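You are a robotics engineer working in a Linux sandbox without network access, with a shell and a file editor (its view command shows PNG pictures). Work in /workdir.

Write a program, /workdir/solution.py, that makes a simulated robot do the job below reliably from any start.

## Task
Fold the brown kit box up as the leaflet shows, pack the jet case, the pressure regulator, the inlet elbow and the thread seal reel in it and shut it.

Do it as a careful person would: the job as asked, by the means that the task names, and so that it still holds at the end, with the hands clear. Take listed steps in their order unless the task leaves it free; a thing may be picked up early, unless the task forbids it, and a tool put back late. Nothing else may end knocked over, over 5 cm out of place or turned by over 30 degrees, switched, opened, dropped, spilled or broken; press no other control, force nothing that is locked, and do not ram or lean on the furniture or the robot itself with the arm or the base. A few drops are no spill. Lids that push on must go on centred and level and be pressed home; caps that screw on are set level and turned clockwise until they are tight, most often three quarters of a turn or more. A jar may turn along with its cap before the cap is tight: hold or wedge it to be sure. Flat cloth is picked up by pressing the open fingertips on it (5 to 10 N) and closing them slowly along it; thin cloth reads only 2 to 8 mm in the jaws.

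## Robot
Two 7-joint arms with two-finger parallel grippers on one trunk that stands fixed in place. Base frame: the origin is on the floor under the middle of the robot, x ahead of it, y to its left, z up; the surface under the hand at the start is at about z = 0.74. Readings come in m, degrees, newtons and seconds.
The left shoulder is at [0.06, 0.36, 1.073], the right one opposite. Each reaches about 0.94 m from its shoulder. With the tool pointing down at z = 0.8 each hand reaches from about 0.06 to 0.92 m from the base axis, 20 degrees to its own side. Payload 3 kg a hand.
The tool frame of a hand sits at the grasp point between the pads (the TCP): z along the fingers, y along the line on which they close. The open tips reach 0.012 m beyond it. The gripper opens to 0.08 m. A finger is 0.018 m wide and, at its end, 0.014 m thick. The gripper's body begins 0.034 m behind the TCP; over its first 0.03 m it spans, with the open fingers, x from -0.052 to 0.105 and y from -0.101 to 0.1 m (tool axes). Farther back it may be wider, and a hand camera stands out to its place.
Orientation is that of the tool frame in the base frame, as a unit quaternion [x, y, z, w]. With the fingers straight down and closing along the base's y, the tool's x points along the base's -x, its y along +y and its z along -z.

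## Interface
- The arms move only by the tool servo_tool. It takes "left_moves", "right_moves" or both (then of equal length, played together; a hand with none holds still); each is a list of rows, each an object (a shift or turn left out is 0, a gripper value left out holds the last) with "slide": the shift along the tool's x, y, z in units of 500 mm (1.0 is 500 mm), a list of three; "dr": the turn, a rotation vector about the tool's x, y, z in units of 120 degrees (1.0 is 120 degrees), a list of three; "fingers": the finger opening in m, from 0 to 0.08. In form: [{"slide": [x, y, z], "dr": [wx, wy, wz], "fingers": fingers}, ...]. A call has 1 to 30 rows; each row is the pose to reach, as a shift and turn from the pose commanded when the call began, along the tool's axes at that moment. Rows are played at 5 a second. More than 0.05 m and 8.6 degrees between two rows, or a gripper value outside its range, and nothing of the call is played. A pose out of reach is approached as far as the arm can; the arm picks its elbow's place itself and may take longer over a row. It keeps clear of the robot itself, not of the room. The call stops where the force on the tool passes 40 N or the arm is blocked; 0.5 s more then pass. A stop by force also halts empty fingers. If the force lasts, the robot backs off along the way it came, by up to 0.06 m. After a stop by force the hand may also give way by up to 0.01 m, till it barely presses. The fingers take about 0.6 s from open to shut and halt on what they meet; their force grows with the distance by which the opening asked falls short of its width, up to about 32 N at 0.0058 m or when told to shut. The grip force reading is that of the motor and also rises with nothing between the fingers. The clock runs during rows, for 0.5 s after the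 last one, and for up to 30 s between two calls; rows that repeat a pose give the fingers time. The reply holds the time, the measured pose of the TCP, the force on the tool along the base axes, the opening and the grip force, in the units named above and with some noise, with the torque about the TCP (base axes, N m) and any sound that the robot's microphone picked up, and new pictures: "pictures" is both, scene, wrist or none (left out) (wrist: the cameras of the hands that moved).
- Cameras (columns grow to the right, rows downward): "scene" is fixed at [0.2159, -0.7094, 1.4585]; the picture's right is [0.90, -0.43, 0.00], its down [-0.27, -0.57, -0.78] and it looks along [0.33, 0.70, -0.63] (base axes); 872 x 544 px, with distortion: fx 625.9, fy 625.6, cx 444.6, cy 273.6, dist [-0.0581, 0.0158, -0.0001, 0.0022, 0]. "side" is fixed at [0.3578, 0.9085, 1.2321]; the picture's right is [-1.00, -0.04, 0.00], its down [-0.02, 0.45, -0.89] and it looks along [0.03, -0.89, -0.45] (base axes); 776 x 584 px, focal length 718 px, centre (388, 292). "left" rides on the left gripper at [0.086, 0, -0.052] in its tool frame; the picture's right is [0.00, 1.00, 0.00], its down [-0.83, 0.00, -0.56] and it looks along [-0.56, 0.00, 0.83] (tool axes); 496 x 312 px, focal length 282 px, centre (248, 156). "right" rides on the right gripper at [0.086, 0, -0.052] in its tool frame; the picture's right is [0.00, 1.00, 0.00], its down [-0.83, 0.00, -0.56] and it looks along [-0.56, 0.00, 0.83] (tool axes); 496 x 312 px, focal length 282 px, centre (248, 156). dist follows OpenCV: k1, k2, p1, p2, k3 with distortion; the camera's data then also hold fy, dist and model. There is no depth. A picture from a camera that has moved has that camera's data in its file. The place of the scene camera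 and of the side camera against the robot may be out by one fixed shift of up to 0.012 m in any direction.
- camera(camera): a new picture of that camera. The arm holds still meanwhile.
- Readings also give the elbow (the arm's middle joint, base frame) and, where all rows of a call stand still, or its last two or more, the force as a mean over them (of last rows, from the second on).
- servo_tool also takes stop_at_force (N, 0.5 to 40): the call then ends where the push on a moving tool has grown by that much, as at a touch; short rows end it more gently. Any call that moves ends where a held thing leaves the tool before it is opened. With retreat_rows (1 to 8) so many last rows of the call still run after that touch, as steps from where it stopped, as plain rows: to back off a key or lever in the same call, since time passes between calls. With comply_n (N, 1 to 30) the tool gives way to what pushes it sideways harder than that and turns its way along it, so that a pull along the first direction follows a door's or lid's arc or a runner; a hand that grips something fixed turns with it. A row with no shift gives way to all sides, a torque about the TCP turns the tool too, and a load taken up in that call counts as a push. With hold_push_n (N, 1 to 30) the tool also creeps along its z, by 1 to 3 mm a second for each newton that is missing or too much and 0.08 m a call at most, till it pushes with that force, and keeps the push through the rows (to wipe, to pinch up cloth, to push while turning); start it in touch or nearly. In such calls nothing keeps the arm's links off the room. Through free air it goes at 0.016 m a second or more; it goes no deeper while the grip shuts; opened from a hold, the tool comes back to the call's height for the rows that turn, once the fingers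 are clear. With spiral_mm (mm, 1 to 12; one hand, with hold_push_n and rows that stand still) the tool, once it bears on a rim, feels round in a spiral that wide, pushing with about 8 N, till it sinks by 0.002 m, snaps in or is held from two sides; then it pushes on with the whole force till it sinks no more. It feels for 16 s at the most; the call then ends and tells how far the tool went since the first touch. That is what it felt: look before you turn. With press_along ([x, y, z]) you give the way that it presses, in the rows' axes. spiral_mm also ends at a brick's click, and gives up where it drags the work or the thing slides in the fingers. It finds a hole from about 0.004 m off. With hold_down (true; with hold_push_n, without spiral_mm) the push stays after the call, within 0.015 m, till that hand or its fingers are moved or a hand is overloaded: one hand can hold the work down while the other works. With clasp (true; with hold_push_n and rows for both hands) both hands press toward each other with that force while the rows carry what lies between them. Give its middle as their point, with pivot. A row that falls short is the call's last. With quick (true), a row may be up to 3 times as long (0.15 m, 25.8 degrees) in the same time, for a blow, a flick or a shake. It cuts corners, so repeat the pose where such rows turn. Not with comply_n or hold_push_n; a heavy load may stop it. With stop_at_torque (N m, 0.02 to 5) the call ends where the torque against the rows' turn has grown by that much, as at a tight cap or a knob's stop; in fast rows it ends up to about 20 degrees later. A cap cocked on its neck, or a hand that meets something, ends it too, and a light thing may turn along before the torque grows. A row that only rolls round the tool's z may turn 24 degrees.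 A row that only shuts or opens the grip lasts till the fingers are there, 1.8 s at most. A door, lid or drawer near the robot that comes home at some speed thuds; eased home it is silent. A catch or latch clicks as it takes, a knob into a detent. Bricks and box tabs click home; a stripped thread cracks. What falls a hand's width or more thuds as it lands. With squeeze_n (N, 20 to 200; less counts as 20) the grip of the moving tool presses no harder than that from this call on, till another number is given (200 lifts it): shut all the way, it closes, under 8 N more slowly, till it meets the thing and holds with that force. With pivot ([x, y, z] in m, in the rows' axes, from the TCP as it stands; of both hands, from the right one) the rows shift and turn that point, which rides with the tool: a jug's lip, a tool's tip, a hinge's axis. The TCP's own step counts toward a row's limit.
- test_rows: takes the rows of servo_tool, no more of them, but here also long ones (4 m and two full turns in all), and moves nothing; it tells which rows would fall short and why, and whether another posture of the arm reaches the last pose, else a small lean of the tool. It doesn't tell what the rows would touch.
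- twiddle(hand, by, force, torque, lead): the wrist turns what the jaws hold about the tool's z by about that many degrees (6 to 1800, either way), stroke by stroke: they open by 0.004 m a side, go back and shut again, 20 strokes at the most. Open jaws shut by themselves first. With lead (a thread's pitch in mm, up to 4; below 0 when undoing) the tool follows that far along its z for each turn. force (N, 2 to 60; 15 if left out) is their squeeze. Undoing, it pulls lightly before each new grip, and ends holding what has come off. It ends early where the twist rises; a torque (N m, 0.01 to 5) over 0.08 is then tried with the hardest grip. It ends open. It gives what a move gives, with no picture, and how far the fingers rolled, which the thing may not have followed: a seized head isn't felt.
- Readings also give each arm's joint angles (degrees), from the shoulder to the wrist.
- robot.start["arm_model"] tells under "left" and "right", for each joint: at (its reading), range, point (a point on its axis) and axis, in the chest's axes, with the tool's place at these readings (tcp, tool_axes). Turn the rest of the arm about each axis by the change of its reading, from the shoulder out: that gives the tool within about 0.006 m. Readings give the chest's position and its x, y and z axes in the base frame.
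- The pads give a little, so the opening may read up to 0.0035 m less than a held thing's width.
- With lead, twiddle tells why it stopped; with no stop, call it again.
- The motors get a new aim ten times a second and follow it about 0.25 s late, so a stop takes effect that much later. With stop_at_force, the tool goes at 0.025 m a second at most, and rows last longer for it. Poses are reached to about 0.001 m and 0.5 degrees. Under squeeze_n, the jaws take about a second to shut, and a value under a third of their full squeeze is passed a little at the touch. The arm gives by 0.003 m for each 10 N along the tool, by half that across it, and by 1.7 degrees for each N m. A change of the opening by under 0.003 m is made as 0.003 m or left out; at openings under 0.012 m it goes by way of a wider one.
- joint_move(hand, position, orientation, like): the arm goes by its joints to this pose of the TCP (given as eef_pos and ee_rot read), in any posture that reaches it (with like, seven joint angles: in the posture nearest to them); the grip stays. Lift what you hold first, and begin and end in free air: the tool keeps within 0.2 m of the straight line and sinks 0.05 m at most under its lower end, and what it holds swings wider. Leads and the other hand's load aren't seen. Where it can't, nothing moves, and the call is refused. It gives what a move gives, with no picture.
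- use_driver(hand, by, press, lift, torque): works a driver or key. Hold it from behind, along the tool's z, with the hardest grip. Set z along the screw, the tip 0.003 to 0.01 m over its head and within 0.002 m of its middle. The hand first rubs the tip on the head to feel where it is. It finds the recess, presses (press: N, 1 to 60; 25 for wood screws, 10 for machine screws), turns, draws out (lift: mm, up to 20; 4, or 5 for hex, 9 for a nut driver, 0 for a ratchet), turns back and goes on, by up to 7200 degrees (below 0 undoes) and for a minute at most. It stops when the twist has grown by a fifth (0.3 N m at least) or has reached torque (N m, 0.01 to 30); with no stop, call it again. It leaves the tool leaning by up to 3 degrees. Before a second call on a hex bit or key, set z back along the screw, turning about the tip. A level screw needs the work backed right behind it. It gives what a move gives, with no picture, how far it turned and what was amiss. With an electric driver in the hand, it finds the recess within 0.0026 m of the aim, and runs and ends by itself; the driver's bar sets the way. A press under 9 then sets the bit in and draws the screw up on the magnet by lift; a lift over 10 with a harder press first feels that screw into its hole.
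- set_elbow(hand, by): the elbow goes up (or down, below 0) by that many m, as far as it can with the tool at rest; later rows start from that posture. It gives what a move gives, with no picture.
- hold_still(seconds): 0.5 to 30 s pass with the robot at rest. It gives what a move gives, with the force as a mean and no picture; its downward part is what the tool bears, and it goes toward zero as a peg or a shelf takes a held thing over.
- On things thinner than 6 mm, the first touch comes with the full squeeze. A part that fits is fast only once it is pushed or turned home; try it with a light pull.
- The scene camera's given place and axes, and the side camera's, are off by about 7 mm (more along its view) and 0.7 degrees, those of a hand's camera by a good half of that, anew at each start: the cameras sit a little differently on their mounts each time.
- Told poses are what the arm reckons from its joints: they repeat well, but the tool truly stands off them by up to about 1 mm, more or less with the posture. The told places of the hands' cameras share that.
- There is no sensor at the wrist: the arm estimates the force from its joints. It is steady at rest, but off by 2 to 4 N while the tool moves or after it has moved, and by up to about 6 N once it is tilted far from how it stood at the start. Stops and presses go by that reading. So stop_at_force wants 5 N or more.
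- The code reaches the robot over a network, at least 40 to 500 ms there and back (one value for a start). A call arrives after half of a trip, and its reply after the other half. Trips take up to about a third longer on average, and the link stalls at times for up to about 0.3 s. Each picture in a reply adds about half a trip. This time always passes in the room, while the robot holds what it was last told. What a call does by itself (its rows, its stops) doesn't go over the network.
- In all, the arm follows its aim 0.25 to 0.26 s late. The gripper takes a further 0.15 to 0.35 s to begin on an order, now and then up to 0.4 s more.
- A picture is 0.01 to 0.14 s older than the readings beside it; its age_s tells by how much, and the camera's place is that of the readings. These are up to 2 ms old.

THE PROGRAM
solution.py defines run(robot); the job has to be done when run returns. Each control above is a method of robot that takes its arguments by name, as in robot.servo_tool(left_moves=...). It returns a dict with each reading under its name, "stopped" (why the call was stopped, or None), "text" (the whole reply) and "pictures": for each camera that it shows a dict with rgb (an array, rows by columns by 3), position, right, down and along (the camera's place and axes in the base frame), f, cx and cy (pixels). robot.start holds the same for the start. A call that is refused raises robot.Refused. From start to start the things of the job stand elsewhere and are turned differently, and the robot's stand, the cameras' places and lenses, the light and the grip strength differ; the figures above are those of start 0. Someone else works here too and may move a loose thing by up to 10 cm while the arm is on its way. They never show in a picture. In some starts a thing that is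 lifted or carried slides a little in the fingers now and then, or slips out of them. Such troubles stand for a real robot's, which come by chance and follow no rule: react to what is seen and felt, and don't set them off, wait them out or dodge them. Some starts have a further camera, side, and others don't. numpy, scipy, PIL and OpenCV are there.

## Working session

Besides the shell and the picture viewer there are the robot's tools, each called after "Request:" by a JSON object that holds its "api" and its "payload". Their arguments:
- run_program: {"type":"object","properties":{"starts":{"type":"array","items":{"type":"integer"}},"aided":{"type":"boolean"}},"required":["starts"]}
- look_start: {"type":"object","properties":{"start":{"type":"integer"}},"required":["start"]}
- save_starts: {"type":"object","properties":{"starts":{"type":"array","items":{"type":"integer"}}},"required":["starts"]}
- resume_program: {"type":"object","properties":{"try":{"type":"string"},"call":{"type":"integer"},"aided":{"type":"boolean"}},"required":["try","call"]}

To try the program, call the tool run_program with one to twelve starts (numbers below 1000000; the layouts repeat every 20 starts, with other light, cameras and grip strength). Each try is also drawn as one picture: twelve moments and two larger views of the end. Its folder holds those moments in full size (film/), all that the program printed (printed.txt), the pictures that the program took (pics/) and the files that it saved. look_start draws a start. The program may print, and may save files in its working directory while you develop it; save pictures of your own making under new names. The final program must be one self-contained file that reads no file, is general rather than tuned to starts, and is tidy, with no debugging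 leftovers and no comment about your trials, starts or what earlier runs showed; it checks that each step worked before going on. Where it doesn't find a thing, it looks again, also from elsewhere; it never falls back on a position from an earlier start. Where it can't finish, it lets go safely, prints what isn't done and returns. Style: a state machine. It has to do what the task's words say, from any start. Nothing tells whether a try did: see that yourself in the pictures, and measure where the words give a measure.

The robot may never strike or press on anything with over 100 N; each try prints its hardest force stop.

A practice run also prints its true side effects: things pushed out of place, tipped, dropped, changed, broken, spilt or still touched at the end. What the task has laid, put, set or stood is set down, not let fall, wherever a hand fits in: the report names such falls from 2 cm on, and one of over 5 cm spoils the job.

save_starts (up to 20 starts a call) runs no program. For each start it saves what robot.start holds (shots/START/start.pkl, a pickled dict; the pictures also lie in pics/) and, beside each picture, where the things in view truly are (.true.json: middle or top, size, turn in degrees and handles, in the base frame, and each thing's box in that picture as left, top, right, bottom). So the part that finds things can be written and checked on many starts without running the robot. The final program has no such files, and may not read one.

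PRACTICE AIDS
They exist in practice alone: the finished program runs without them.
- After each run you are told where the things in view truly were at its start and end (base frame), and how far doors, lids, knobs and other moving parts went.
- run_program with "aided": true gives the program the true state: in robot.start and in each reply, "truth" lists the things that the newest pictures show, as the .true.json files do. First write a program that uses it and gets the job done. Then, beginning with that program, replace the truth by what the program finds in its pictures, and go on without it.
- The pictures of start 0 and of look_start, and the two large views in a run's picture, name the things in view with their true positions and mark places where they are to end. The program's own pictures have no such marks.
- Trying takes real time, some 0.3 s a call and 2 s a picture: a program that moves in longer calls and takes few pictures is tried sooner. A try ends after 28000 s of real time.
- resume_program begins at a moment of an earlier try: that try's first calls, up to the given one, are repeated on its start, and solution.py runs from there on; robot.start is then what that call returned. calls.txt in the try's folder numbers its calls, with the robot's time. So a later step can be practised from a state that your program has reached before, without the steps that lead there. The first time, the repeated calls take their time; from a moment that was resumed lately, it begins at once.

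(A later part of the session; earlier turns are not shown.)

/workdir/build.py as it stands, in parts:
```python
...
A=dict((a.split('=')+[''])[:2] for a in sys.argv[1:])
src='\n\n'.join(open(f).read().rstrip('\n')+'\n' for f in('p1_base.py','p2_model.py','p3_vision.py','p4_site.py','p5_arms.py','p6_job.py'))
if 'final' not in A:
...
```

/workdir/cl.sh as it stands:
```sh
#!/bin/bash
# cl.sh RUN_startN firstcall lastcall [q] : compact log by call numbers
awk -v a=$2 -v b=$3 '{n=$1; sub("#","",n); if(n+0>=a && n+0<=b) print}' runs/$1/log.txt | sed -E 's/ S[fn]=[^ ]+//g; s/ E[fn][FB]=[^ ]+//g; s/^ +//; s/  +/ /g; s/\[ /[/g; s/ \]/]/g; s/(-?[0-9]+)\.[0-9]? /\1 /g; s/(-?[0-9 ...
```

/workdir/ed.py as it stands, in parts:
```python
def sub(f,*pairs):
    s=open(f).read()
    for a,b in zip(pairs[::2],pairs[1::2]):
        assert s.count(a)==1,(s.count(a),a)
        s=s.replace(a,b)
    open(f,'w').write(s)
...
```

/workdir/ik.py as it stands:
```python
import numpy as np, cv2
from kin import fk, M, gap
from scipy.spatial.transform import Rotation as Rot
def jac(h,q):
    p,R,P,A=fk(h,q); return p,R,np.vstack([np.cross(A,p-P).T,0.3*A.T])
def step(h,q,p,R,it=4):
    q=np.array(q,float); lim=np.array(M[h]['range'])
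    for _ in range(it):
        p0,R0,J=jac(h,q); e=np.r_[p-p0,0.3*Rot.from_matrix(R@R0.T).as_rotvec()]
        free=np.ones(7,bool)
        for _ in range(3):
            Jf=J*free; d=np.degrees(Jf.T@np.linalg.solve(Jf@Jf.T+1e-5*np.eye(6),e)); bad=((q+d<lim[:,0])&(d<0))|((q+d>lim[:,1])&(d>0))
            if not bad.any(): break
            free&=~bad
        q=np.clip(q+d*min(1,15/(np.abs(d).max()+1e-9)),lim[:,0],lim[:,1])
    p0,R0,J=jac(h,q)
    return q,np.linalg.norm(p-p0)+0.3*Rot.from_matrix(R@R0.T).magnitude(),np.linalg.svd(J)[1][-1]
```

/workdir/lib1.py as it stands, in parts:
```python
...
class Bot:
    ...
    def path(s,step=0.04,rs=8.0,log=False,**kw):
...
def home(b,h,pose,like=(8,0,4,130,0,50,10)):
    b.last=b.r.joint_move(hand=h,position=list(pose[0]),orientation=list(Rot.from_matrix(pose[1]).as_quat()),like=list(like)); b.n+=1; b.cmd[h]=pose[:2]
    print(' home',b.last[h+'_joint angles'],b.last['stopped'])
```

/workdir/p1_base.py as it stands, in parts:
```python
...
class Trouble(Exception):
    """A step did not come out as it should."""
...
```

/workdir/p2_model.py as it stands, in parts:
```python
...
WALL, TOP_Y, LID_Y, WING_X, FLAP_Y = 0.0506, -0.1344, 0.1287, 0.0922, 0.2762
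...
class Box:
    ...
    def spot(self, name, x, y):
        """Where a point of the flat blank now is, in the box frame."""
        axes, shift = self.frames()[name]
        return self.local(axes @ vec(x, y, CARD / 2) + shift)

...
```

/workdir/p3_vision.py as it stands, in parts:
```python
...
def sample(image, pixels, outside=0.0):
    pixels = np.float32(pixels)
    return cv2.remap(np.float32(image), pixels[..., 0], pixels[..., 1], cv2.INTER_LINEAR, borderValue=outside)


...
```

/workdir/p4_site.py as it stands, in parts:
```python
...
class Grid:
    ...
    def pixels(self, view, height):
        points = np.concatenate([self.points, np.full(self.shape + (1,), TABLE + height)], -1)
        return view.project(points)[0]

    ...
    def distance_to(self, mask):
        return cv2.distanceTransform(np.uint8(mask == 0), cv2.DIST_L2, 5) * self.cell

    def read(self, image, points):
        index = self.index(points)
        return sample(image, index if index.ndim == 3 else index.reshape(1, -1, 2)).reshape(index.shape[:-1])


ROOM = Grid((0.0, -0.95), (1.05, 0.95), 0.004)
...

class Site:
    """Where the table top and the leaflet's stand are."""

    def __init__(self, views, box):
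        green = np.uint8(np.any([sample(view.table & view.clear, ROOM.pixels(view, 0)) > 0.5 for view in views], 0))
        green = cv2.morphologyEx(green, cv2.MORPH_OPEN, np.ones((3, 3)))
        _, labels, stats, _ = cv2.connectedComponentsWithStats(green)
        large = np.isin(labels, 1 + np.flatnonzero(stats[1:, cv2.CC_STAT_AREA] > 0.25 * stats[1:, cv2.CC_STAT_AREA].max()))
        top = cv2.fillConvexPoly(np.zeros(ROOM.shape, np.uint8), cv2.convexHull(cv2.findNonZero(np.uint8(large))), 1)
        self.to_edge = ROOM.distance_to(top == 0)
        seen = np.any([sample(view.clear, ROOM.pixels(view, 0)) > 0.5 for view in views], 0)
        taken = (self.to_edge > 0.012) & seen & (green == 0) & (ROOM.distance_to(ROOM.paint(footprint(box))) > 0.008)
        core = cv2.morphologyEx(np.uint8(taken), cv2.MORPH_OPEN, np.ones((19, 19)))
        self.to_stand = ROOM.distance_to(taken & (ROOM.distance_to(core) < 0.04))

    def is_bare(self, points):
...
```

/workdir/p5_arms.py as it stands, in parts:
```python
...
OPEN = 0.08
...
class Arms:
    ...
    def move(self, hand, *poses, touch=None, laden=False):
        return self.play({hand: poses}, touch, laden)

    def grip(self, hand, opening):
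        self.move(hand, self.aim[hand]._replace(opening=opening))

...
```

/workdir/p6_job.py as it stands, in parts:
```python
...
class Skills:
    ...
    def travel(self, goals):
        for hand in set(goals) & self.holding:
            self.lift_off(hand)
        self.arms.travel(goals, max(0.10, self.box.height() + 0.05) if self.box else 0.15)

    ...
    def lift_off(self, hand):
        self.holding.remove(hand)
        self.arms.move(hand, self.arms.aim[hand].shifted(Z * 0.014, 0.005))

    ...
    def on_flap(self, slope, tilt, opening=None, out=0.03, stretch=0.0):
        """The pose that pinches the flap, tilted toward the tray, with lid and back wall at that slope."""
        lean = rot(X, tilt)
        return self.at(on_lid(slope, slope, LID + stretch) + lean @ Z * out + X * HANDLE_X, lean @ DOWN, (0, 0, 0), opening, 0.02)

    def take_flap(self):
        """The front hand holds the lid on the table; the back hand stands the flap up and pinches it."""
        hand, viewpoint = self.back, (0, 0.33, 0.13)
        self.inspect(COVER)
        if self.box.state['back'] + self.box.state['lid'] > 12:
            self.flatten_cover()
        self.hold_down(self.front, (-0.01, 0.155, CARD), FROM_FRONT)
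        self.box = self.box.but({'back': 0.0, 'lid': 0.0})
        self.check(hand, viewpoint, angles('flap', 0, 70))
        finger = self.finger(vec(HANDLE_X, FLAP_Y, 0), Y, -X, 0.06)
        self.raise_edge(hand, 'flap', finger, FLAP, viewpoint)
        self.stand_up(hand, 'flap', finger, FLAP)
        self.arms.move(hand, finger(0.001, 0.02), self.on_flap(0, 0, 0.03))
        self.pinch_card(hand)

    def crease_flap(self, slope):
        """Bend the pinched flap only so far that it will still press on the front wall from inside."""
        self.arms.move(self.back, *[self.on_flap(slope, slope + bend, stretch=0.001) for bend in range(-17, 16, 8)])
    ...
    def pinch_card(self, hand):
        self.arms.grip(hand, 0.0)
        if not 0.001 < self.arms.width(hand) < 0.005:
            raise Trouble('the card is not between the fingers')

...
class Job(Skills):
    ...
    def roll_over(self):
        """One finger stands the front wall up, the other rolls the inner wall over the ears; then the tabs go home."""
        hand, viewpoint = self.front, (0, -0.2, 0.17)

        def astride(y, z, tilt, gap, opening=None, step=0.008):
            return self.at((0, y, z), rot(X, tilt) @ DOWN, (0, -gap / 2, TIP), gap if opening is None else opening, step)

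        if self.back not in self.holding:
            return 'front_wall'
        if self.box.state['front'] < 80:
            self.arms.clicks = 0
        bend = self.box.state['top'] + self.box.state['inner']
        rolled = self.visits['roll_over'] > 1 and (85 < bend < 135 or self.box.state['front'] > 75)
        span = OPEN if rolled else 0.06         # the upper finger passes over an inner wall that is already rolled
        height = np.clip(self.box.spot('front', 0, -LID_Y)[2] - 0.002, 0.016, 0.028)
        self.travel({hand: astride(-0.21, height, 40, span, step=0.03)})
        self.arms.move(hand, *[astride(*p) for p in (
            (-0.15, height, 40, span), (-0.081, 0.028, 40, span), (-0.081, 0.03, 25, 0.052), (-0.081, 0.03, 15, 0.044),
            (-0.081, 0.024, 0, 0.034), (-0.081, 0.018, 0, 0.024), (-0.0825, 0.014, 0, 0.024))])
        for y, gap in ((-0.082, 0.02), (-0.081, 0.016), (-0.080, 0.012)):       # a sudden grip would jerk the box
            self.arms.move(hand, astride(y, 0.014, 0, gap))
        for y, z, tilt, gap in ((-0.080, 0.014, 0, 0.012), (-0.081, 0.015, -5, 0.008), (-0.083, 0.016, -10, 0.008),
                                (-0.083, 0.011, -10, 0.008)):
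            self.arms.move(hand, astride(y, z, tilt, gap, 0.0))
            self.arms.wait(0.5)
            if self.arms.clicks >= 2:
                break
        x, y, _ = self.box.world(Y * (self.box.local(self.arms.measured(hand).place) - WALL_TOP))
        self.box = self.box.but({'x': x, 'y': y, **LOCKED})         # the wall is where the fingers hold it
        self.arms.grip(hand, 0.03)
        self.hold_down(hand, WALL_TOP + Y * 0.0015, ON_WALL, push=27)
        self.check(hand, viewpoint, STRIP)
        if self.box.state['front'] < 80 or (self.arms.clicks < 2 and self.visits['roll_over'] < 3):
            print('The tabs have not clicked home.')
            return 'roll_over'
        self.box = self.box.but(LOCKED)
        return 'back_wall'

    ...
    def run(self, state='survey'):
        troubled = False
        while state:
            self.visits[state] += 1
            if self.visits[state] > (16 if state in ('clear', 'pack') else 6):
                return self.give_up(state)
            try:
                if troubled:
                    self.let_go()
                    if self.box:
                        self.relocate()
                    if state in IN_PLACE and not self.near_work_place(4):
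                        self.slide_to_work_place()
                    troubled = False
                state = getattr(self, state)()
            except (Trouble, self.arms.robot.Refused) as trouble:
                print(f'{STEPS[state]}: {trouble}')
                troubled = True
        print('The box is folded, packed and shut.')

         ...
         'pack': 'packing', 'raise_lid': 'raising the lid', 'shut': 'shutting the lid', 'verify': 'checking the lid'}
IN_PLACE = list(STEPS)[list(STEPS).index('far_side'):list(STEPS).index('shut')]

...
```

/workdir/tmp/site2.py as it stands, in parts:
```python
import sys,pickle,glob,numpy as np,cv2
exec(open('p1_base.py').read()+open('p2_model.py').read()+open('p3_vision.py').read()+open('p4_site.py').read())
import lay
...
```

View /workdir/tmp/a.png

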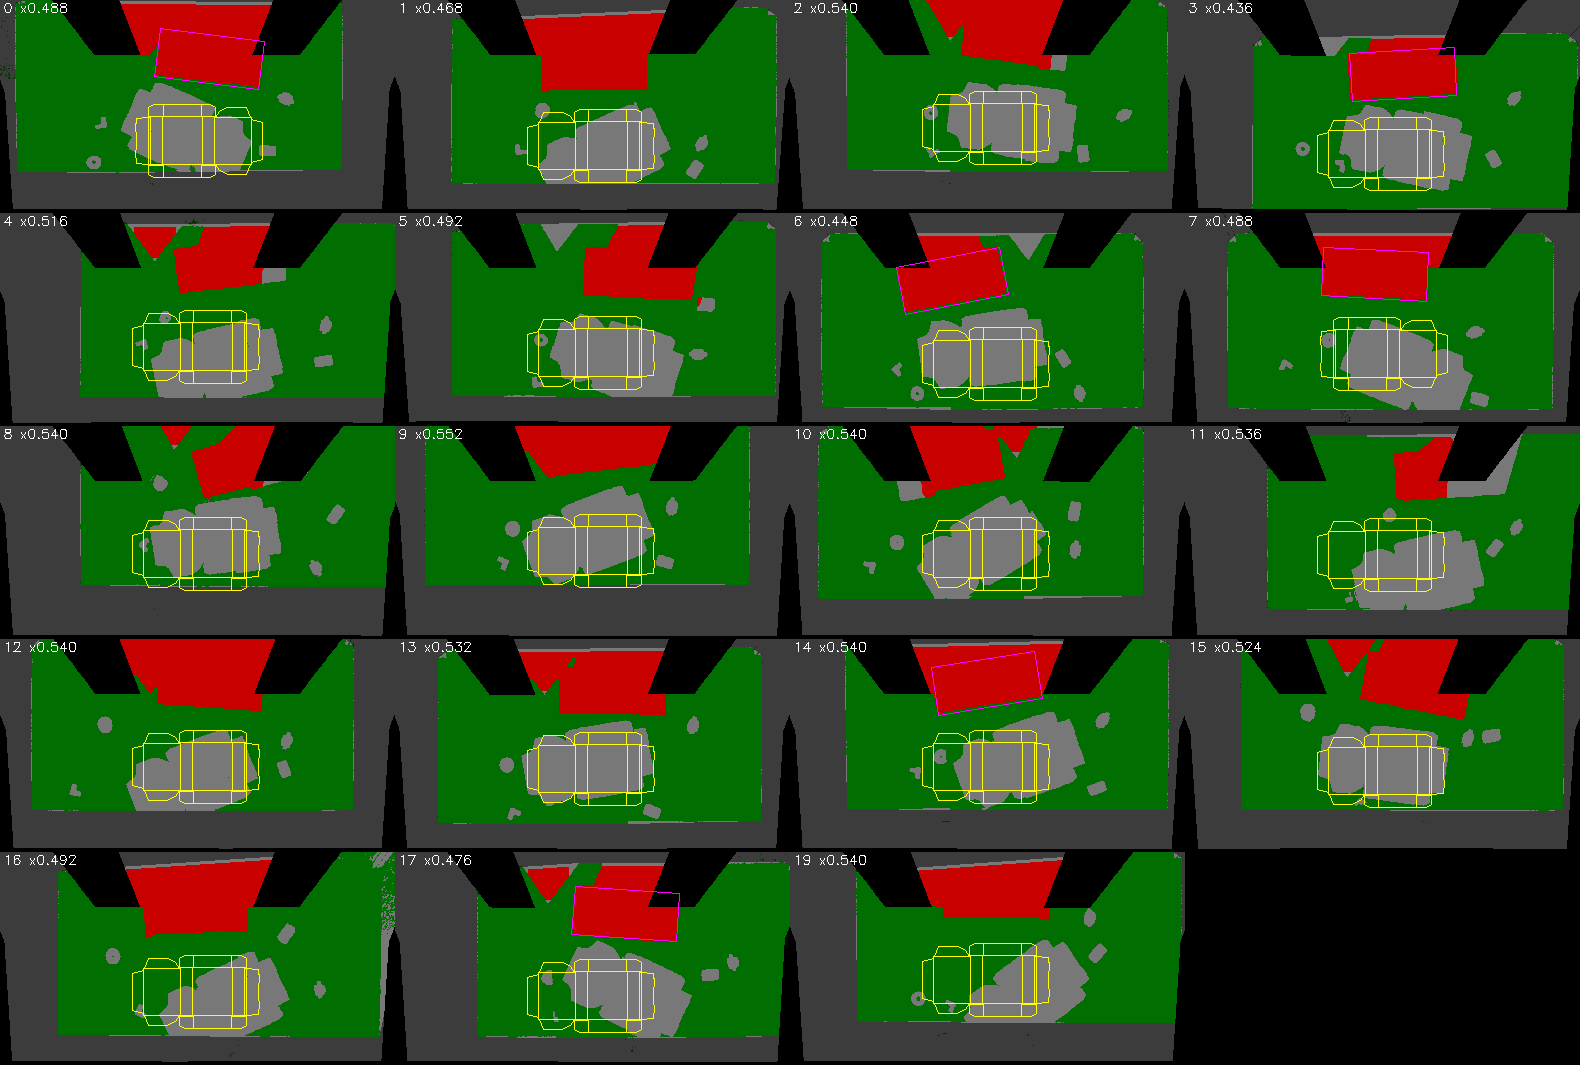

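```bash
cd /workdir; cat ed.py; cat > tmp/e.py <<'E'
from ed import *
sub('p4_site.py',"""        core = cv2.morphologyEx(np.uint8(taken), cv2.MORPH_OPEN, np.ones((19, 19)))
        self.to_stand = ROOM.distance_to(taken & (ROOM.distance_to(core) < 0.04))
""","""        self.to_stand = ROOM.distance_to(large_patches(taken, 0.01))
""",
"""        green = np.uint8(np.any([sample(view.table & view.clear, ROOM.pixels(view, 0)) > 0.5 for view in views], 0))
        green = cv2.morphologyEx(green, cv2.MORPH_OPEN, np.ones((3, 3)))
        _, labels, stats, _ = cv2.connectedComponentsWithStats(green)
        large = np.isin(labels, 1 + np.flatnonzero(stats[1:, cv2.CC_STAT_AREA] > 0.25 * stats[1:, cv2.CC_STAT_AREA].max()))
        top = cv2.fillConvexPoly(np.zeros(ROOM.shape, np.uint8), cv2.convexHull(cv2.findNonZero(np.uint8(large))), 1)
""","""        green = np.any([sample(view.table & view.clear, ROOM.pixels(view, 0)) > 0.5 for view in views], 0)
        hull = cv2.convexHull(cv2.findNonZero(large_patches(green, 0.08)))
        top = cv2.fillConvexPoly(np.zeros(ROOM.shape, np.uint8), hull, 1)
""",
"seen & (green == 0) &","seen & ~green &",
"class Site:",'''def large_patches(mask, area):
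    """The connected patches of a mask of the room that cover more than that many square metres."""
    _, labels, stats, _ = cv2.connectedComponentsWithStats(cv2.morphologyEx(np.uint8(mask), cv2.MORPH_OPEN, np.ones((3, 3))))
    return np.uint8(np.isin(labels, 1 + np.flatnonzero(stats[1:, cv2.CC_STAT_AREA] * ROOM.cell ** 2 > area)))


class Site:''')
sub('p6_job.py',"""self.on_flap(0, 0, 0.03))
        self.pinch_card(hand)
""","""self.on_flap(0, 0, 0.03))
        self.arms.grip(hand, 0.007)
        self.lift_off(self.front)       # the grip shifts the box a little, which would jam a hand that holds it
        self.pinch_card(hand)
""",
"""        if self.back not in self.holding:
            return 'front_wall'
        if self.box.state['front'] < 80:""","""        if self.box.state['front'] < 80:""",
"""        rolled = self.visits['roll_over'] > 1 and (85 < bend < 135 or self.box.state['front'] > 75)
        span = OPEN if rolled else 0.06         # the upper finger passes over an inner wall that is already rolled
        height = np.clip(self.box.spot('front', 0, -LID_Y)[2] - 0.002, 0.016, 0.028)
        self.travel({hand: astride(-0.21, height, 40, span, step=0.03)})
        self.arms.move(hand, *[astride(*p) for p in (
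            (-0.15, height, 40, span), (-0.081, 0.028, 40, span), (-0.081, 0.03, 25, 0.052), (-0.081, 0.03, 15, 0.044),
            (-0.081, 0.024, 0, 0.034), (-0.081, 0.018, 0, 0.024), (-0.0825, 0.014, 0, 0.024))])
        for y, gap in ((-0.082, 0.02), (-0.081, 0.016), (-0.080, 0.012)):       # a sudden grip would jerk the box
            self.arms.move(hand, astride(y, 0.014, 0, gap))
""","""        height = np.clip(self.box.spot('front', 0, -LID_Y)[2] - 0.002, 0.016, 0.028)
        if self.visits['roll_over'] > 1 and self.box.state['front'] > 36 and bend > 60:
            # The upper finger passes over an inner wall that has been rolled before.
            way = [(-0.15, height, 40, OPEN), (-0.105, 0.028, 40, OPEN),
                   *[(-0.082, 0.04, 40, gap) for gap in (OPEN, 0.075, 0.07, 0.065, 0.06)]]
        else:
            way = [(-0.15, height, 40, 0.06), (-0.081, 0.028, 40, 0.06)]
        self.travel({hand: astride(-0.21, *way[0][1:], step=0.03)})
        self.arms.move(hand, *[astride(*p) for p in way], astride(-0.081, 0.03, 25, 0.052))
        self.lift_off(self.back)        # from here on the box has to follow the fingers
        self.arms.move(hand, *[astride(*p) for p in (
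            (-0.081, 0.03, 15, 0.044), (-0.081, 0.024, 0, 0.034), (-0.081, 0.018, 0, 0.024), (-0.0825, 0.014, 0, 0.024))])
        for y, gap in ((-0.082, 0.02), (-0.081, 0.016), (-0.080, 0.012)):
            self.arms.move(hand, astride(y, 0.014, 0, gap))
""",
"""            print('The tabs have not clicked home.')
            return 'roll_over'
""","""            raise Trouble('the tabs have not clicked home')
""",
"""                troubled = True
        print(""","""                state, troubled = BEGIN_AGAIN.get(state, state), True
        print(""",
"IN_PLACE = list","BEGIN_AGAIN = {'roll_over': 'front_wall'}\nIN_PLACE = list")
E
python3 -c "import sys; sys.path.insert(0,'.'); exec(open('tmp/e.py').read())"; python3 tmp/site2.py; python3 build.py max=3 stop=back_wall resume=070_start13:224 from=front_wall; python3 - <<'E'
import cv2; a=cv2.imread('/workdir/tmp/a.png'); cv2.imwrite('/workdir/tmp/a.png',cv2.resize(a,None,fx=.6,fy=.6))
E
```

```text
def sub(f,*pairs):
    s=open(f).read()
    for a,b in zip(pairs[::2],pairs[1::2]):
        assert s.count(a)==1,(s.count(a),a)
        s=s.replace(a,b)
    open(f,'w').write(s)
def method(f,name,new):
    import re
    s=open(f).read(); m=re.search(r'^( *)def '+name+r'\(.*?(?=^\1(def |# )|^\S|\Z)' if True else '',s,re.S|re.M)
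    i=m.start(); ind=m.group(1); L=s[i:].split('\n'); n=1
    while n<len(L) and (not L[n].strip() or L[n].startswith(ind+' ')): n+=1
    while not L[n-1].strip(): n-=1
    open(f,'w').write(s[:i]+new.strip('\n')+('\n' if new.strip() else '')+'\n'.join(L[n+(0 if new.strip() else 1):]))
runs/070_start13/state_224_roll_over.b64
```

View /workdir/tmp/a.png

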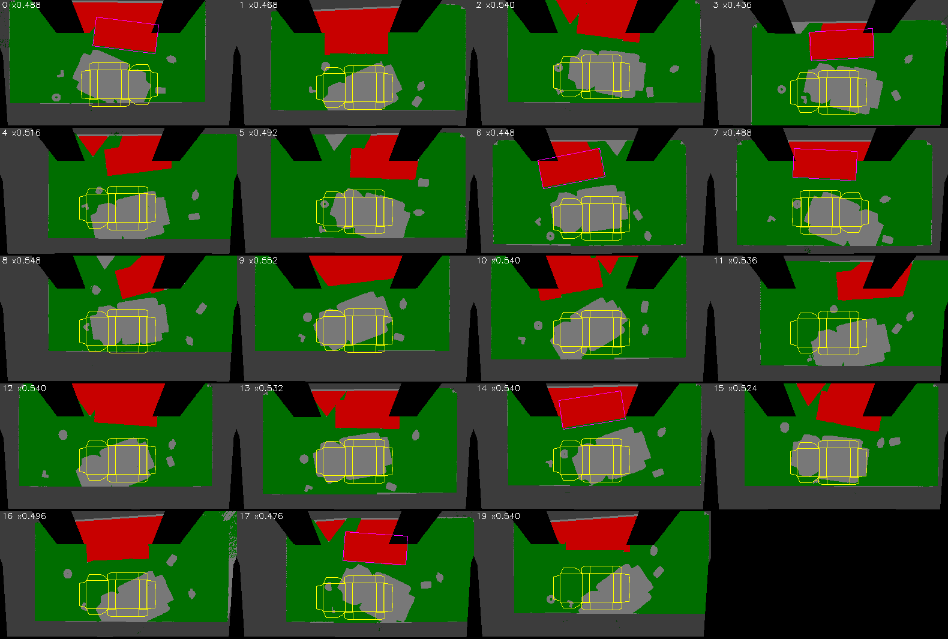

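Request:
{"api": "resume_program", "payload": {"try": "070_start13", "call": 224, "aided": true}}

```text
start 13: the program ran to its end; ended at 438 s after 32 calls; force stops 1, the hardest at 40 N; side effects: none; picture: runs/071_start13/film.png
truly, at the start (base frame, m): brown kit box middle [0.565, -0.047, 0.741], turned 10.0 degrees; jet case middle [0.357, -0.238, 0.75], turned 70.0 degrees; brown kit box inside top [0.565, -0.045, 0.742], turned 10.0 degrees; pressure regulator middle [0.691, -0.398, 0.751], turned 170.0 degrees; inlet elbow middle [0.355, 0.31, 0.75], turned 160.0 degrees; thread seal reel middle [0.546, 0.339, 0.749], turned 58.0 degrees; brown kit box left front ear middle [0.463, -0.171, 0.741], turned to -0.0 degrees (shut 90.0, open 0.0); brown kit box right lid wing middle [0.639, 0.175, 0.741], turned to 0.0 degrees (shut 90.0, open 0.0); brown kit box lid flap middle [0.513, 0.246, 0.741], turned to 0.0 degrees (shut 90.0, open 0.0); brown kit box wall top middle [0.588, -0.176, 0.741], turned to -0.0 degrees (shut 90.0, open 0.0); brown kit box front wall middle [0.583, -0.149, 0.741], turned to -0.0 degrees (shut 90.0, open 0.0); brown kit box inner wall middle [0.593, -0.204, 0.741], turned to -0.0 degrees (shut 90.0, open 0.0); brown kit box left side middle [0.445, -0.068, 0.741], turned to 0.0 degrees (shut 90.0, open 0.0); brown kit box lid middle [0.53, 0.153, 0.741], turned to 0.0 degrees (shut 90.0, open 0.0); brown kit box right back ear middle [0.666, 0.076, 0.741], turned to 0.0 degrees (shut 90.0, open 0.0); brown kit box back wall middle [0.547, 0.055, 0.741], turned to -0.0 degrees (shut 90.0, open 0.0)
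truly, at the end (base frame, m): brown kit box middle [0.529, -0.075, 0.741], turned 1.0 degrees; jet case middle [0.426, -0.402, 0.75], turned 0.0 degrees; brown kit box inside top [0.529, -0.074, 0.743], turned 1.0 degrees; pressure regulator middle [0.691, -0.398, 0.751], turned 170.0 degrees; inlet elbow middle [0.428, 0.382, 0.75], turned 178.0 degrees; thread seal reel middle [0.548, 0.382, 0.749], turned 87.0 degrees; brown kit box back wall middle [0.527, 0.028, 0.741], turned to -0.0 degrees (shut 90.0, open 0.0); brown kit box lid middle [0.525, 0.127, 0.741], turned to 0.0 degrees (shut 90.0, open 0.0); brown kit box left back ear middle [0.458, -0.001, 0.767], turned to 89.6 degrees (shut 90.0, open 0.0); brown kit box right back ear middle [0.596, 0.002, 0.767], turned to 89.0 degrees (shut 90.0, open 0.0); brown kit box left lid wing middle [0.413, 0.129, 0.741], turned to 0.3 degrees (shut 90.0, open 0.0); brown kit box right lid wing middle [0.636, 0.133, 0.741], turned to 0.2 degrees (shut 90.0, open 0.0); brown kit box left side middle [0.432, -0.077, 0.767], turned to 89.2 degrees (shut 90.0, open 0.0); brown kit box lid flap middle [0.523, 0.222, 0.741], turned to 0.2 degrees (shut 90.0, open 0.0); brown kit box right side middle [0.625, -0.073, 0.767], turned to 89.2 degrees (shut 90.0, open 0.0); brown kit box wall top middle [0.53, -0.151, 0.792], turned to 89.5 degrees (shut 90.0, open 0.0)
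truly, parts that move: brown kit box left front ear turns from 90 (shut) to 0 (open) degrees: -0 at the start, -54.2 to 152.2 on the way, 89.6 at the end; brown kit box right lid wing turns from 90 (shut) to 0 (open) degrees: 0 at the start, 0 to 0.2 on the way, 0.2 at the end; brown kit box lid flap turns from 90 (shut) to 0 (open) degrees: 0 at the start, 0 to 0.2 on the way, 0.2 at the end; brown kit box wall top turns from 90 (shut) to 0 (open) degrees: -0 at the start, -0 to 99.5 on the way, 89.5 at the end; brown kit box front wall turns from 90 (shut) to 0 (open) degrees: -0 at the start, -0.2 to 90.5 on the way, 89.4 at the end; brown kit box inner wall turns from 90 (shut) to 0 (open) degrees: -0 at the start, -0 to 110 on the way, 89.6 at the end; brown kit box left side turns from 90 (shut) to 0 (open) degrees: 0 at the start, 0 to 158.5 on the way, 89.2 at the end; brown kit box lid turns from 90 (shut) to 0 (open) degrees: 0 at the start, -1.6 to 1.5 on the way, 0 at the end
stopped by harness []
```

```bash
cd /workdir; N=40 W=150 ./cl.sh 071_start13 230 260; python3 build.py max=5; python3 mock.py 0 2>&1 | tail -3 | cut -c1-200
```

```text
#230 s l [-0 123 17] F[-3 1 15] w80
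#231 s r [-0 -200 183] F[-1 1 1] w0
#232 fit n233 sh0.000 (0.529,-0.066,1.6) err(0.6,-1.3,-0.4) tilt0 front=48 top=86/54 inner=-2/32
#232 STATE roll_over
#233 s r [-0 -187 64] F[-1 -2 2] w80
#234 s r [1 -63 53] F[-1 -2 4] w52 IW=36 WT=65 FW=82 LFE=89
#235 s l [-1 125 25] F[0 -1 1] w80 B[0.528, -0.061, 0.741]2 WT=68 FW=76
#236 s r [0 -70 27] F[-2 0 4] w24 B[0.529, -0.069, 0.741]1 IW=81 FW=88 WT=77 RFE=90
#237 s r [0 -72 27] F[-1 1 2] w19 IW=85
#238 s r [0 -73 27] F[-1 1 1] w16 IW=88 WT=81
#239 s r [0 -74 27] F[-0 1 2] w14 IW=93 WT=78
#240 s r [-0 -74 27] F[-1 0 1] w7 B[0.528, -0.066, 0.742]1 IW=110 WT=70
#242 s r [0 -75 29] F[-0 0 3] w7 FW=90 IW=107 WT=74
#244 s r [0 -76 30] F[-1 1 4] w9 B[0.529, -0.069, 0.743]1 IW=101 WT=80
#246 s r [0 -77 26] F[-1 -0 9] w9 IW=98 WT=82
#248 s r [0 -74 27] F[0 0 1] w30 WT=80
#249 s r [0 -74 96] F[0 0 1] w80
#250 s r [0 -74 66] F[2 1 9] w80 WT=84 IW=95
#250 txt ['heard: click, click']
#251 s r [0 -73 63] F[0 1 12] w80 BW=-3
#252 s r [1 -73 62] F[-1 1 21] w80
#253 s r [1 -73 62] F[-2 1 24] w80 WT=88 IW=91
#254 s r [0 -74 67] F[0 -1 1] w80 B[0.529, -0.075, 0.741]1 BW=-0
#255 s r [0 -200 183] F[0 1 2] w0
#256 fit n165 sh0.000 (0.529,-0.076,1.1) err(-0.2,-0.7,0.1) tilt0 front=86 top=90/90 inner=90
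#256 STATE back_wall
#256 END
#0 t0 STATE survey;#6 t4 STATE calibrate;#18 t16 STATE clear;#29 t32 STATE clear;#40 t50 STATE clear;#50 t67 STATE clear;#50 t67 STATE near_side;#78 t117 STATE shift;#88 t137 STATE shift;#91 t140 STAT
time 798.1999999999992 pics 69
```

```bash
cd /workdir; cat > tmp/e.py <<'E'
from ed import *
sub('p6_job.py',"*[(-0.082, 0.04, 40, gap) for gap","*[(-0.081, 0.04, 40, gap) for gap",
"astride(-0.081, 0.03, 25, 0.052))\n","astride(-0.080, 0.03, 25, 0.052))\n")
E
python3 -c "import sys; sys.path.insert(0,'.'); exec(open('tmp/e.py').read())"; python3 build.py max=5; nproc
```

```text
2
```

Request:
{"api": "run_program", "payload": {"starts": [20,23,26,27,29,31,32,33,38,39], "aided": true}}

```text
start 20: the program ran to its end; ended at 976 s after 477 calls; force stops 0; side effects: none; picture: runs/072_start20/film.png
truly, at the start (base frame, m): brown kit box middle [0.538, 0.105, 0.741], turned 156.0 degrees; jet case middle [0.443, -0.28, 0.75], turned -94.0 degrees; brown kit box inside top [0.537, 0.104, 0.742], turned 156.0 degrees; pressure regulator middle [0.643, -0.352, 0.751], turned -113.0 degrees; inlet elbow middle [0.555, 0.383, 0.75], turned 9.0 degrees; thread seal reel middle [0.405, 0.411, 0.749], turned 77.0 degrees; leaflet middle [0.815, -0.048, 0.873], turned -97.0 degrees; brown kit box inner wall middle [0.602, 0.251, 0.741], turned to -0.0 degrees (shut 90.0, open 0.0); brown kit box left lid wing middle [0.557, -0.128, 0.741], turned to 0.0 degrees (shut 90.0, open 0.0); brown kit box left back ear middle [0.607, -0.038, 0.741], turned to 0.0 degrees (shut 90.0, open 0.0); brown kit box wall top middle [0.591, 0.225, 0.741], turned to -0.0 degrees (shut 90.0, open 0.0); brown kit box right front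 ear middle [0.469, 0.25, 0.741], turned to -0.0 degrees (shut 90.0, open 0.0); brown kit box front wall middle [0.579, 0.2, 0.741], turned to -0.0 degrees (shut 90.0, open 0.0); brown kit box left side middle [0.649, 0.056, 0.741], turned to 0.0 degrees (shut 90.0, open 0.0); brown kit box lid middle [0.456, -0.08, 0.741], turned to 0.0 degrees (shut 90.0, open 0.0); brown kit box left front ear middle [0.691, 0.152, 0.741], turned to -0.0 degrees (shut 90.0, open 0.0)
truly, at the end (base frame, m): brown kit box middle [0.484, 0.063, 0.741], turned -180.0 degrees; jet case middle [0.451, -0.089, 0.75], turned -179.0 degrees; brown kit box inside top [0.484, 0.061, 0.743], turned -180.0 degrees; pressure regulator middle [0.643, -0.382, 0.751], turned 179.0 degrees; inlet elbow middle [0.563, 0.391, 0.75], turned -66.0 degrees; thread seal reel middle [0.394, 0.532, 0.749], turned 74.0 degrees; brown kit box wall top middle [0.484, 0.138, 0.792], turned to 93.8 degrees (shut 90.0, open 0.0); brown kit box left back ear middle [0.553, -0.013, 0.767], turned to 88.6 degrees (shut 90.0, open 0.0); brown kit box back wall middle [0.484, -0.039, 0.75], turned to 19.8 degrees (shut 90.0, open 0.0); brown kit box left side middle [0.581, 0.063, 0.767], turned to 89.8 degrees (shut 90.0, open 0.0); brown kit box right side middle [0.388, 0.063, 0.767], turned to 90.3 degrees (shut 90.0, open 0.0); brown kit box inner wall middle [0.484, 0.135, 0.767], turned to 85.4 degrees (shut 90.0, open 0.0); brown kit box front wall middle [0.484, 0.141, 0.767], turned to 89.5 degrees (shut 90.0, open 0.0); brown kit box right back ear middle [0.373, -0.036, 0.767], turned to -33.2 degrees (shut 90.0, open 0.0); brown kit box lid middle [0.485, -0.133, 0.782], turned to -2.0 degrees (shut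 90.0, open 0.0); brown kit box left front ear middle [0.551, 0.138, 0.766], turned to 89.6 degrees (shut 90.0, open 0.0)
truly, parts that move: brown kit box inner wall turns from 90 (shut) to 0 (open) degrees: -0 at the start, -0 to 107.6 on the way, 85.4 at the end; brown kit box left lid wing turns from 90 (shut) to 0 (open) degrees: 0 at the start, 0 to 172 on the way, 99.3 at the end; brown kit box left back ear turns from 90 (shut) to 0 (open) degrees: 0 at the start, -62.5 to 155.1 on the way, 88.6 at the end; brown kit box wall top turns from 90 (shut) to 0 (open) degrees: -0 at the start, -0 to 98.1 on the way, 93.8 at the end; brown kit box right front ear turns from 90 (shut) to 0 (open) degrees: -0 at the start, -64.8 to 152.5 on the way, 89.6 at the end; brown kit box front wall turns from 90 (shut) to 0 (open) degrees: -0 at the start, -0.2 to 90.5 on the way, 89.5 at the end; brown kit box left side turns from 90 (shut) to 0 (open) degrees: 0 at the start, 0 to 160.6 on the way, 89.8 at the end; brown kit box lid turns from 90 (shut) to 0 (open) degrees: 0 at the start, -4.2 to 10 on the way, -2 at the end
the ears: the card is not between the fingers
the ears: the card is not between the fingers
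the ears: the card is not between the fingers
the ears: the card is not between the fingers
packing: the box is not where it was
packing: right hand out of reach, approached as far as the arm can: row 19 (row 19: the arm would meet the other arm; short by 0.025 m and 3.0 degrees)
stopped by harness ['ears', 'ears', 'ears', 'ears', 'pack', 'pack']

start 23: the program ran to its end; ended at 867 s after 493 calls; force stops 0; side effects: none; picture: runs/072_start23/film.png
truly, at the start (base frame, m): brown kit box middle [0.452, -0.16, 0.741], turned -12.0 degrees; jet case middle [0.412, -0.441, 0.75], turned -152.0 degrees; brown kit box inside top [0.452, -0.159, 0.742], turned -12.0 degrees; pressure regulator middle [0.648, -0.521, 0.751], turned -42.0 degrees; inlet elbow middle [0.393, 0.168, 0.75], turned 80.0 degrees; thread seal reel middle [0.458, 0.314, 0.749], turned 142.0 degrees; brown kit box lid flap middle [0.513, 0.131, 0.741], turned to 0.0 degrees (shut 90.0, open 0.0); brown kit box right lid wing middle [0.604, 0.018, 0.741], turned to 0.0 degrees (shut 90.0, open 0.0); brown kit box lid middle [0.494, 0.038, 0.741], turned to 0.0 degrees (shut 90.0, open 0.0); leaflet middle [0.754, -0.083, 0.873], turned -87.0 degrees; brown kit box right back ear middle [0.592, -0.085, 0.741], turned to 0.0 degrees (shut 90.0, open 0.0); brown kit box back wall middle [0.473, -0.059, 0.741], turned to -0.0 degrees (shut 90.0, open 0.0); brown kit box left lid wing middle [0.385, 0.064, 0.741], turned to 0.0 degrees (shut 90.0, open 0.0); brown kit box inner wall middle [0.419, -0.316, 0.741], turned to -0.0 degrees (shut 90.0, open 0.0); brown kit box wall top middle [0.424, -0.289, 0.741], turned to -0.0 degrees (shut 90.0, open 0.0); brown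 kit box front wall middle [0.43, -0.261, 0.741], turned to -0.0 degrees (shut 90.0, open 0.0)
truly, at the end (base frame, m): brown kit box middle [0.431, -0.069, 0.741], turned 1.0 degrees; jet case middle [0.386, -0.093, 0.752], turned -179.0 degrees; brown kit box inside top [0.431, -0.068, 0.742], turned 1.0 degrees; pressure regulator middle [0.474, -0.09, 0.753], turned 1.0 degrees; inlet elbow middle [0.391, -0.034, 0.753], turned -1.0 degrees; thread seal reel middle [0.466, -0.032, 0.751], turned 129.0 degrees; brown kit box wall top middle [0.432, -0.145, 0.792], turned to 91.9 degrees (shut 90.0, open 0.0); brown kit box front wall middle [0.432, -0.147, 0.767], turned to 89.4 degrees (shut 90.0, open 0.0); brown kit box right front ear middle [0.499, -0.143, 0.767], turned to 89.6 degrees (shut 90.0, open 0.0); brown kit box lid flap middle [0.432, -0.137, 0.772], turned to 87.9 degrees (shut 90.0, open 0.0); brown kit box inner wall middle [0.432, -0.141, 0.767], turned to 87.3 degrees (shut 90.0, open 0.0); brown kit box left front ear middle [0.365, -0.145, 0.767], turned to 89.6 degrees (shut 90.0, open 0.0); brown kit box lid middle [0.431, -0.063, 0.793], turned to 91.8 degrees (shut 90.0, open 0.0); brown kit box right lid wing middle [0.521, -0.065, 0.773], turned to 96.8 degrees (shut 90.0, open 0.0); brown kit box right side middle [0.528, -0.067, 0.767], turned to 89.4 degrees (shut 90.0, open 0.0)
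truly, parts that move: brown kit box lid flap turns from 90 (shut) to 0 (open) degrees: 0 at the start, -0.2 to 106.8 on the way, 87.9 at the end; brown kit box right lid wing turns from 90 (shut) to 0 (open) degrees: 0 at the start, 0 to 172 on the way, 96.8 at the end; brown kit box lid turns from 90 (shut) to 0 (open) degrees: 0 at the start, -4.4 to 91.8 on the way, 91.8 at the end; brown kit box right back ear turns from 90 (shut) to 0 (open) degrees: 0 at the start, -65.5 to 155.4 on the way, 89.4 at the end; brown kit box back wall turns from 90 (shut) to 0 (open) degrees: -0 at the start, -4.7 to 90.5 on the way, 87.5 at the end; brown kit box left lid wing turns from 90 (shut) to 0 (open) degrees: 0 at the start, 0 to 172 on the way, 96.7 at the end; brown kit box inner wall turns from 90 (shut) to 0 (open) degrees: -0 at the start, -0 to 100.3 on the way, 87.3 at the end; brown kit box wall top turns from 90 (shut) to 0 (open) degrees: -0 at the start, -0 to 98.1 on the way, 91.9 at the end
packing: stopped in row 8 (left hand): the held thing left the tool; the commanded pose is now the measured one
The box is folded, packed and shut.

start 26: the program ran to its end; ended at 1038 s after 601 calls; force stops 0; side effects: none; picture: runs/072_start26/film.png
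truly, at the start (base frame, m): brown kit box middle [0.509, -0.047, 0.741], turned 8.0 degrees; jet case middle [0.464, -0.305, 0.75], turned 32.0 degrees; brown kit box inside top [0.508, -0.046, 0.742], turned 8.0 degrees; pressure regulator middle [0.327, -0.369, 0.751], turned 8.0 degrees; inlet elbow middle [0.418, 0.354, 0.75], turned -140.0 degrees; thread seal reel middle [0.323, 0.28, 0.749], turned -104.0 degrees; brown kit box lid flap middle [0.468, 0.247, 0.741], turned to 0.0 degrees (shut 90.0, open 0.0); brown kit box lid middle [0.481, 0.153, 0.741], turned to 0.0 degrees (shut 90.0, open 0.0); brown kit box right lid wing middle [0.591, 0.172, 0.741], turned to 0.0 degrees (shut 90.0, open 0.0); brown kit box back wall middle [0.495, 0.055, 0.741], turned to -0.0 degrees (shut 90.0, open 0.0); brown kit box left lid wing middle [0.37, 0.142, 0.741], turned to 0.0 degrees (shut 90.0, open 0.0); brown kit box right back ear middle [0.615, 0.071, 0.741], turned to 0.0 degrees (shut 90.0, open 0.0); leaflet middle [0.779, 0.141, 0.873], turned -79.0 degrees; brown kit box inner wall middle [0.53, -0.205, 0.741], turned to -0.0 degrees (shut 90.0, open 0.0); brown kit box wall top middle [0.526, -0.178, 0.741], turned to -0.0 degrees (shut 90.0, open 0.0); brown kit box front wall middle [0.523, -0.15, 0.741], turned to -0.0 degrees (shut 90.0, open 0.0)
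truly, at the end (base frame, m): brown kit box middle [0.446, -0.06, 0.741], turned 0.0 degrees; jet case middle [0.401, -0.072, 0.753], turned -2.0 degrees; brown kit box inside top [0.446, -0.058, 0.743], turned 0.0 degrees; pressure regulator middle [0.491, -0.069, 0.754], turned 1.0 degrees; inlet elbow middle [0.415, 0.085, 0.75], turned -171.0 degrees; thread seal reel middle [0.406, 0.489, 0.749], turned -72.0 degrees; brown kit box lid flap middle [0.447, 0.205, 0.838], turned to 56.0 degrees (shut 90.0, open 0.0); brown kit box right lid wing middle [0.536, 0.128, 0.808], turned to 98.2 degrees (shut 90.0, open 0.0); brown kit box wall top middle [0.446, -0.135, 0.792], turned to 87.2 degrees (shut 90.0, open 0.0); brown kit box lid middle [0.447, 0.133, 0.789], turned to -1.0 degrees (shut 90.0, open 0.0); brown kit box left lid wing middle [0.357, 0.129, 0.808], turned to 97.9 degrees (shut 90.0, open 0.0); brown kit box right front ear middle [0.513, -0.136, 0.767], turned to 89.6 degrees (shut 90.0, open 0.0); brown kit box front wall middle [0.446, -0.138, 0.767], turned to 89.4 degrees (shut 90.0, open 0.0); brown kit box inner wall middle [0.446, -0.132, 0.767], turned to 91.9 degrees (shut 90.0, open 0.0); brown kit box right side middle [0.543, -0.06, 0.767], turned to 89.4 degrees (shut 90.0, open 0.0); brown kit box left front ear middle [0.379, -0.135, 0.766], turned to 89.6 degrees (shut 90.0, open 0.0)
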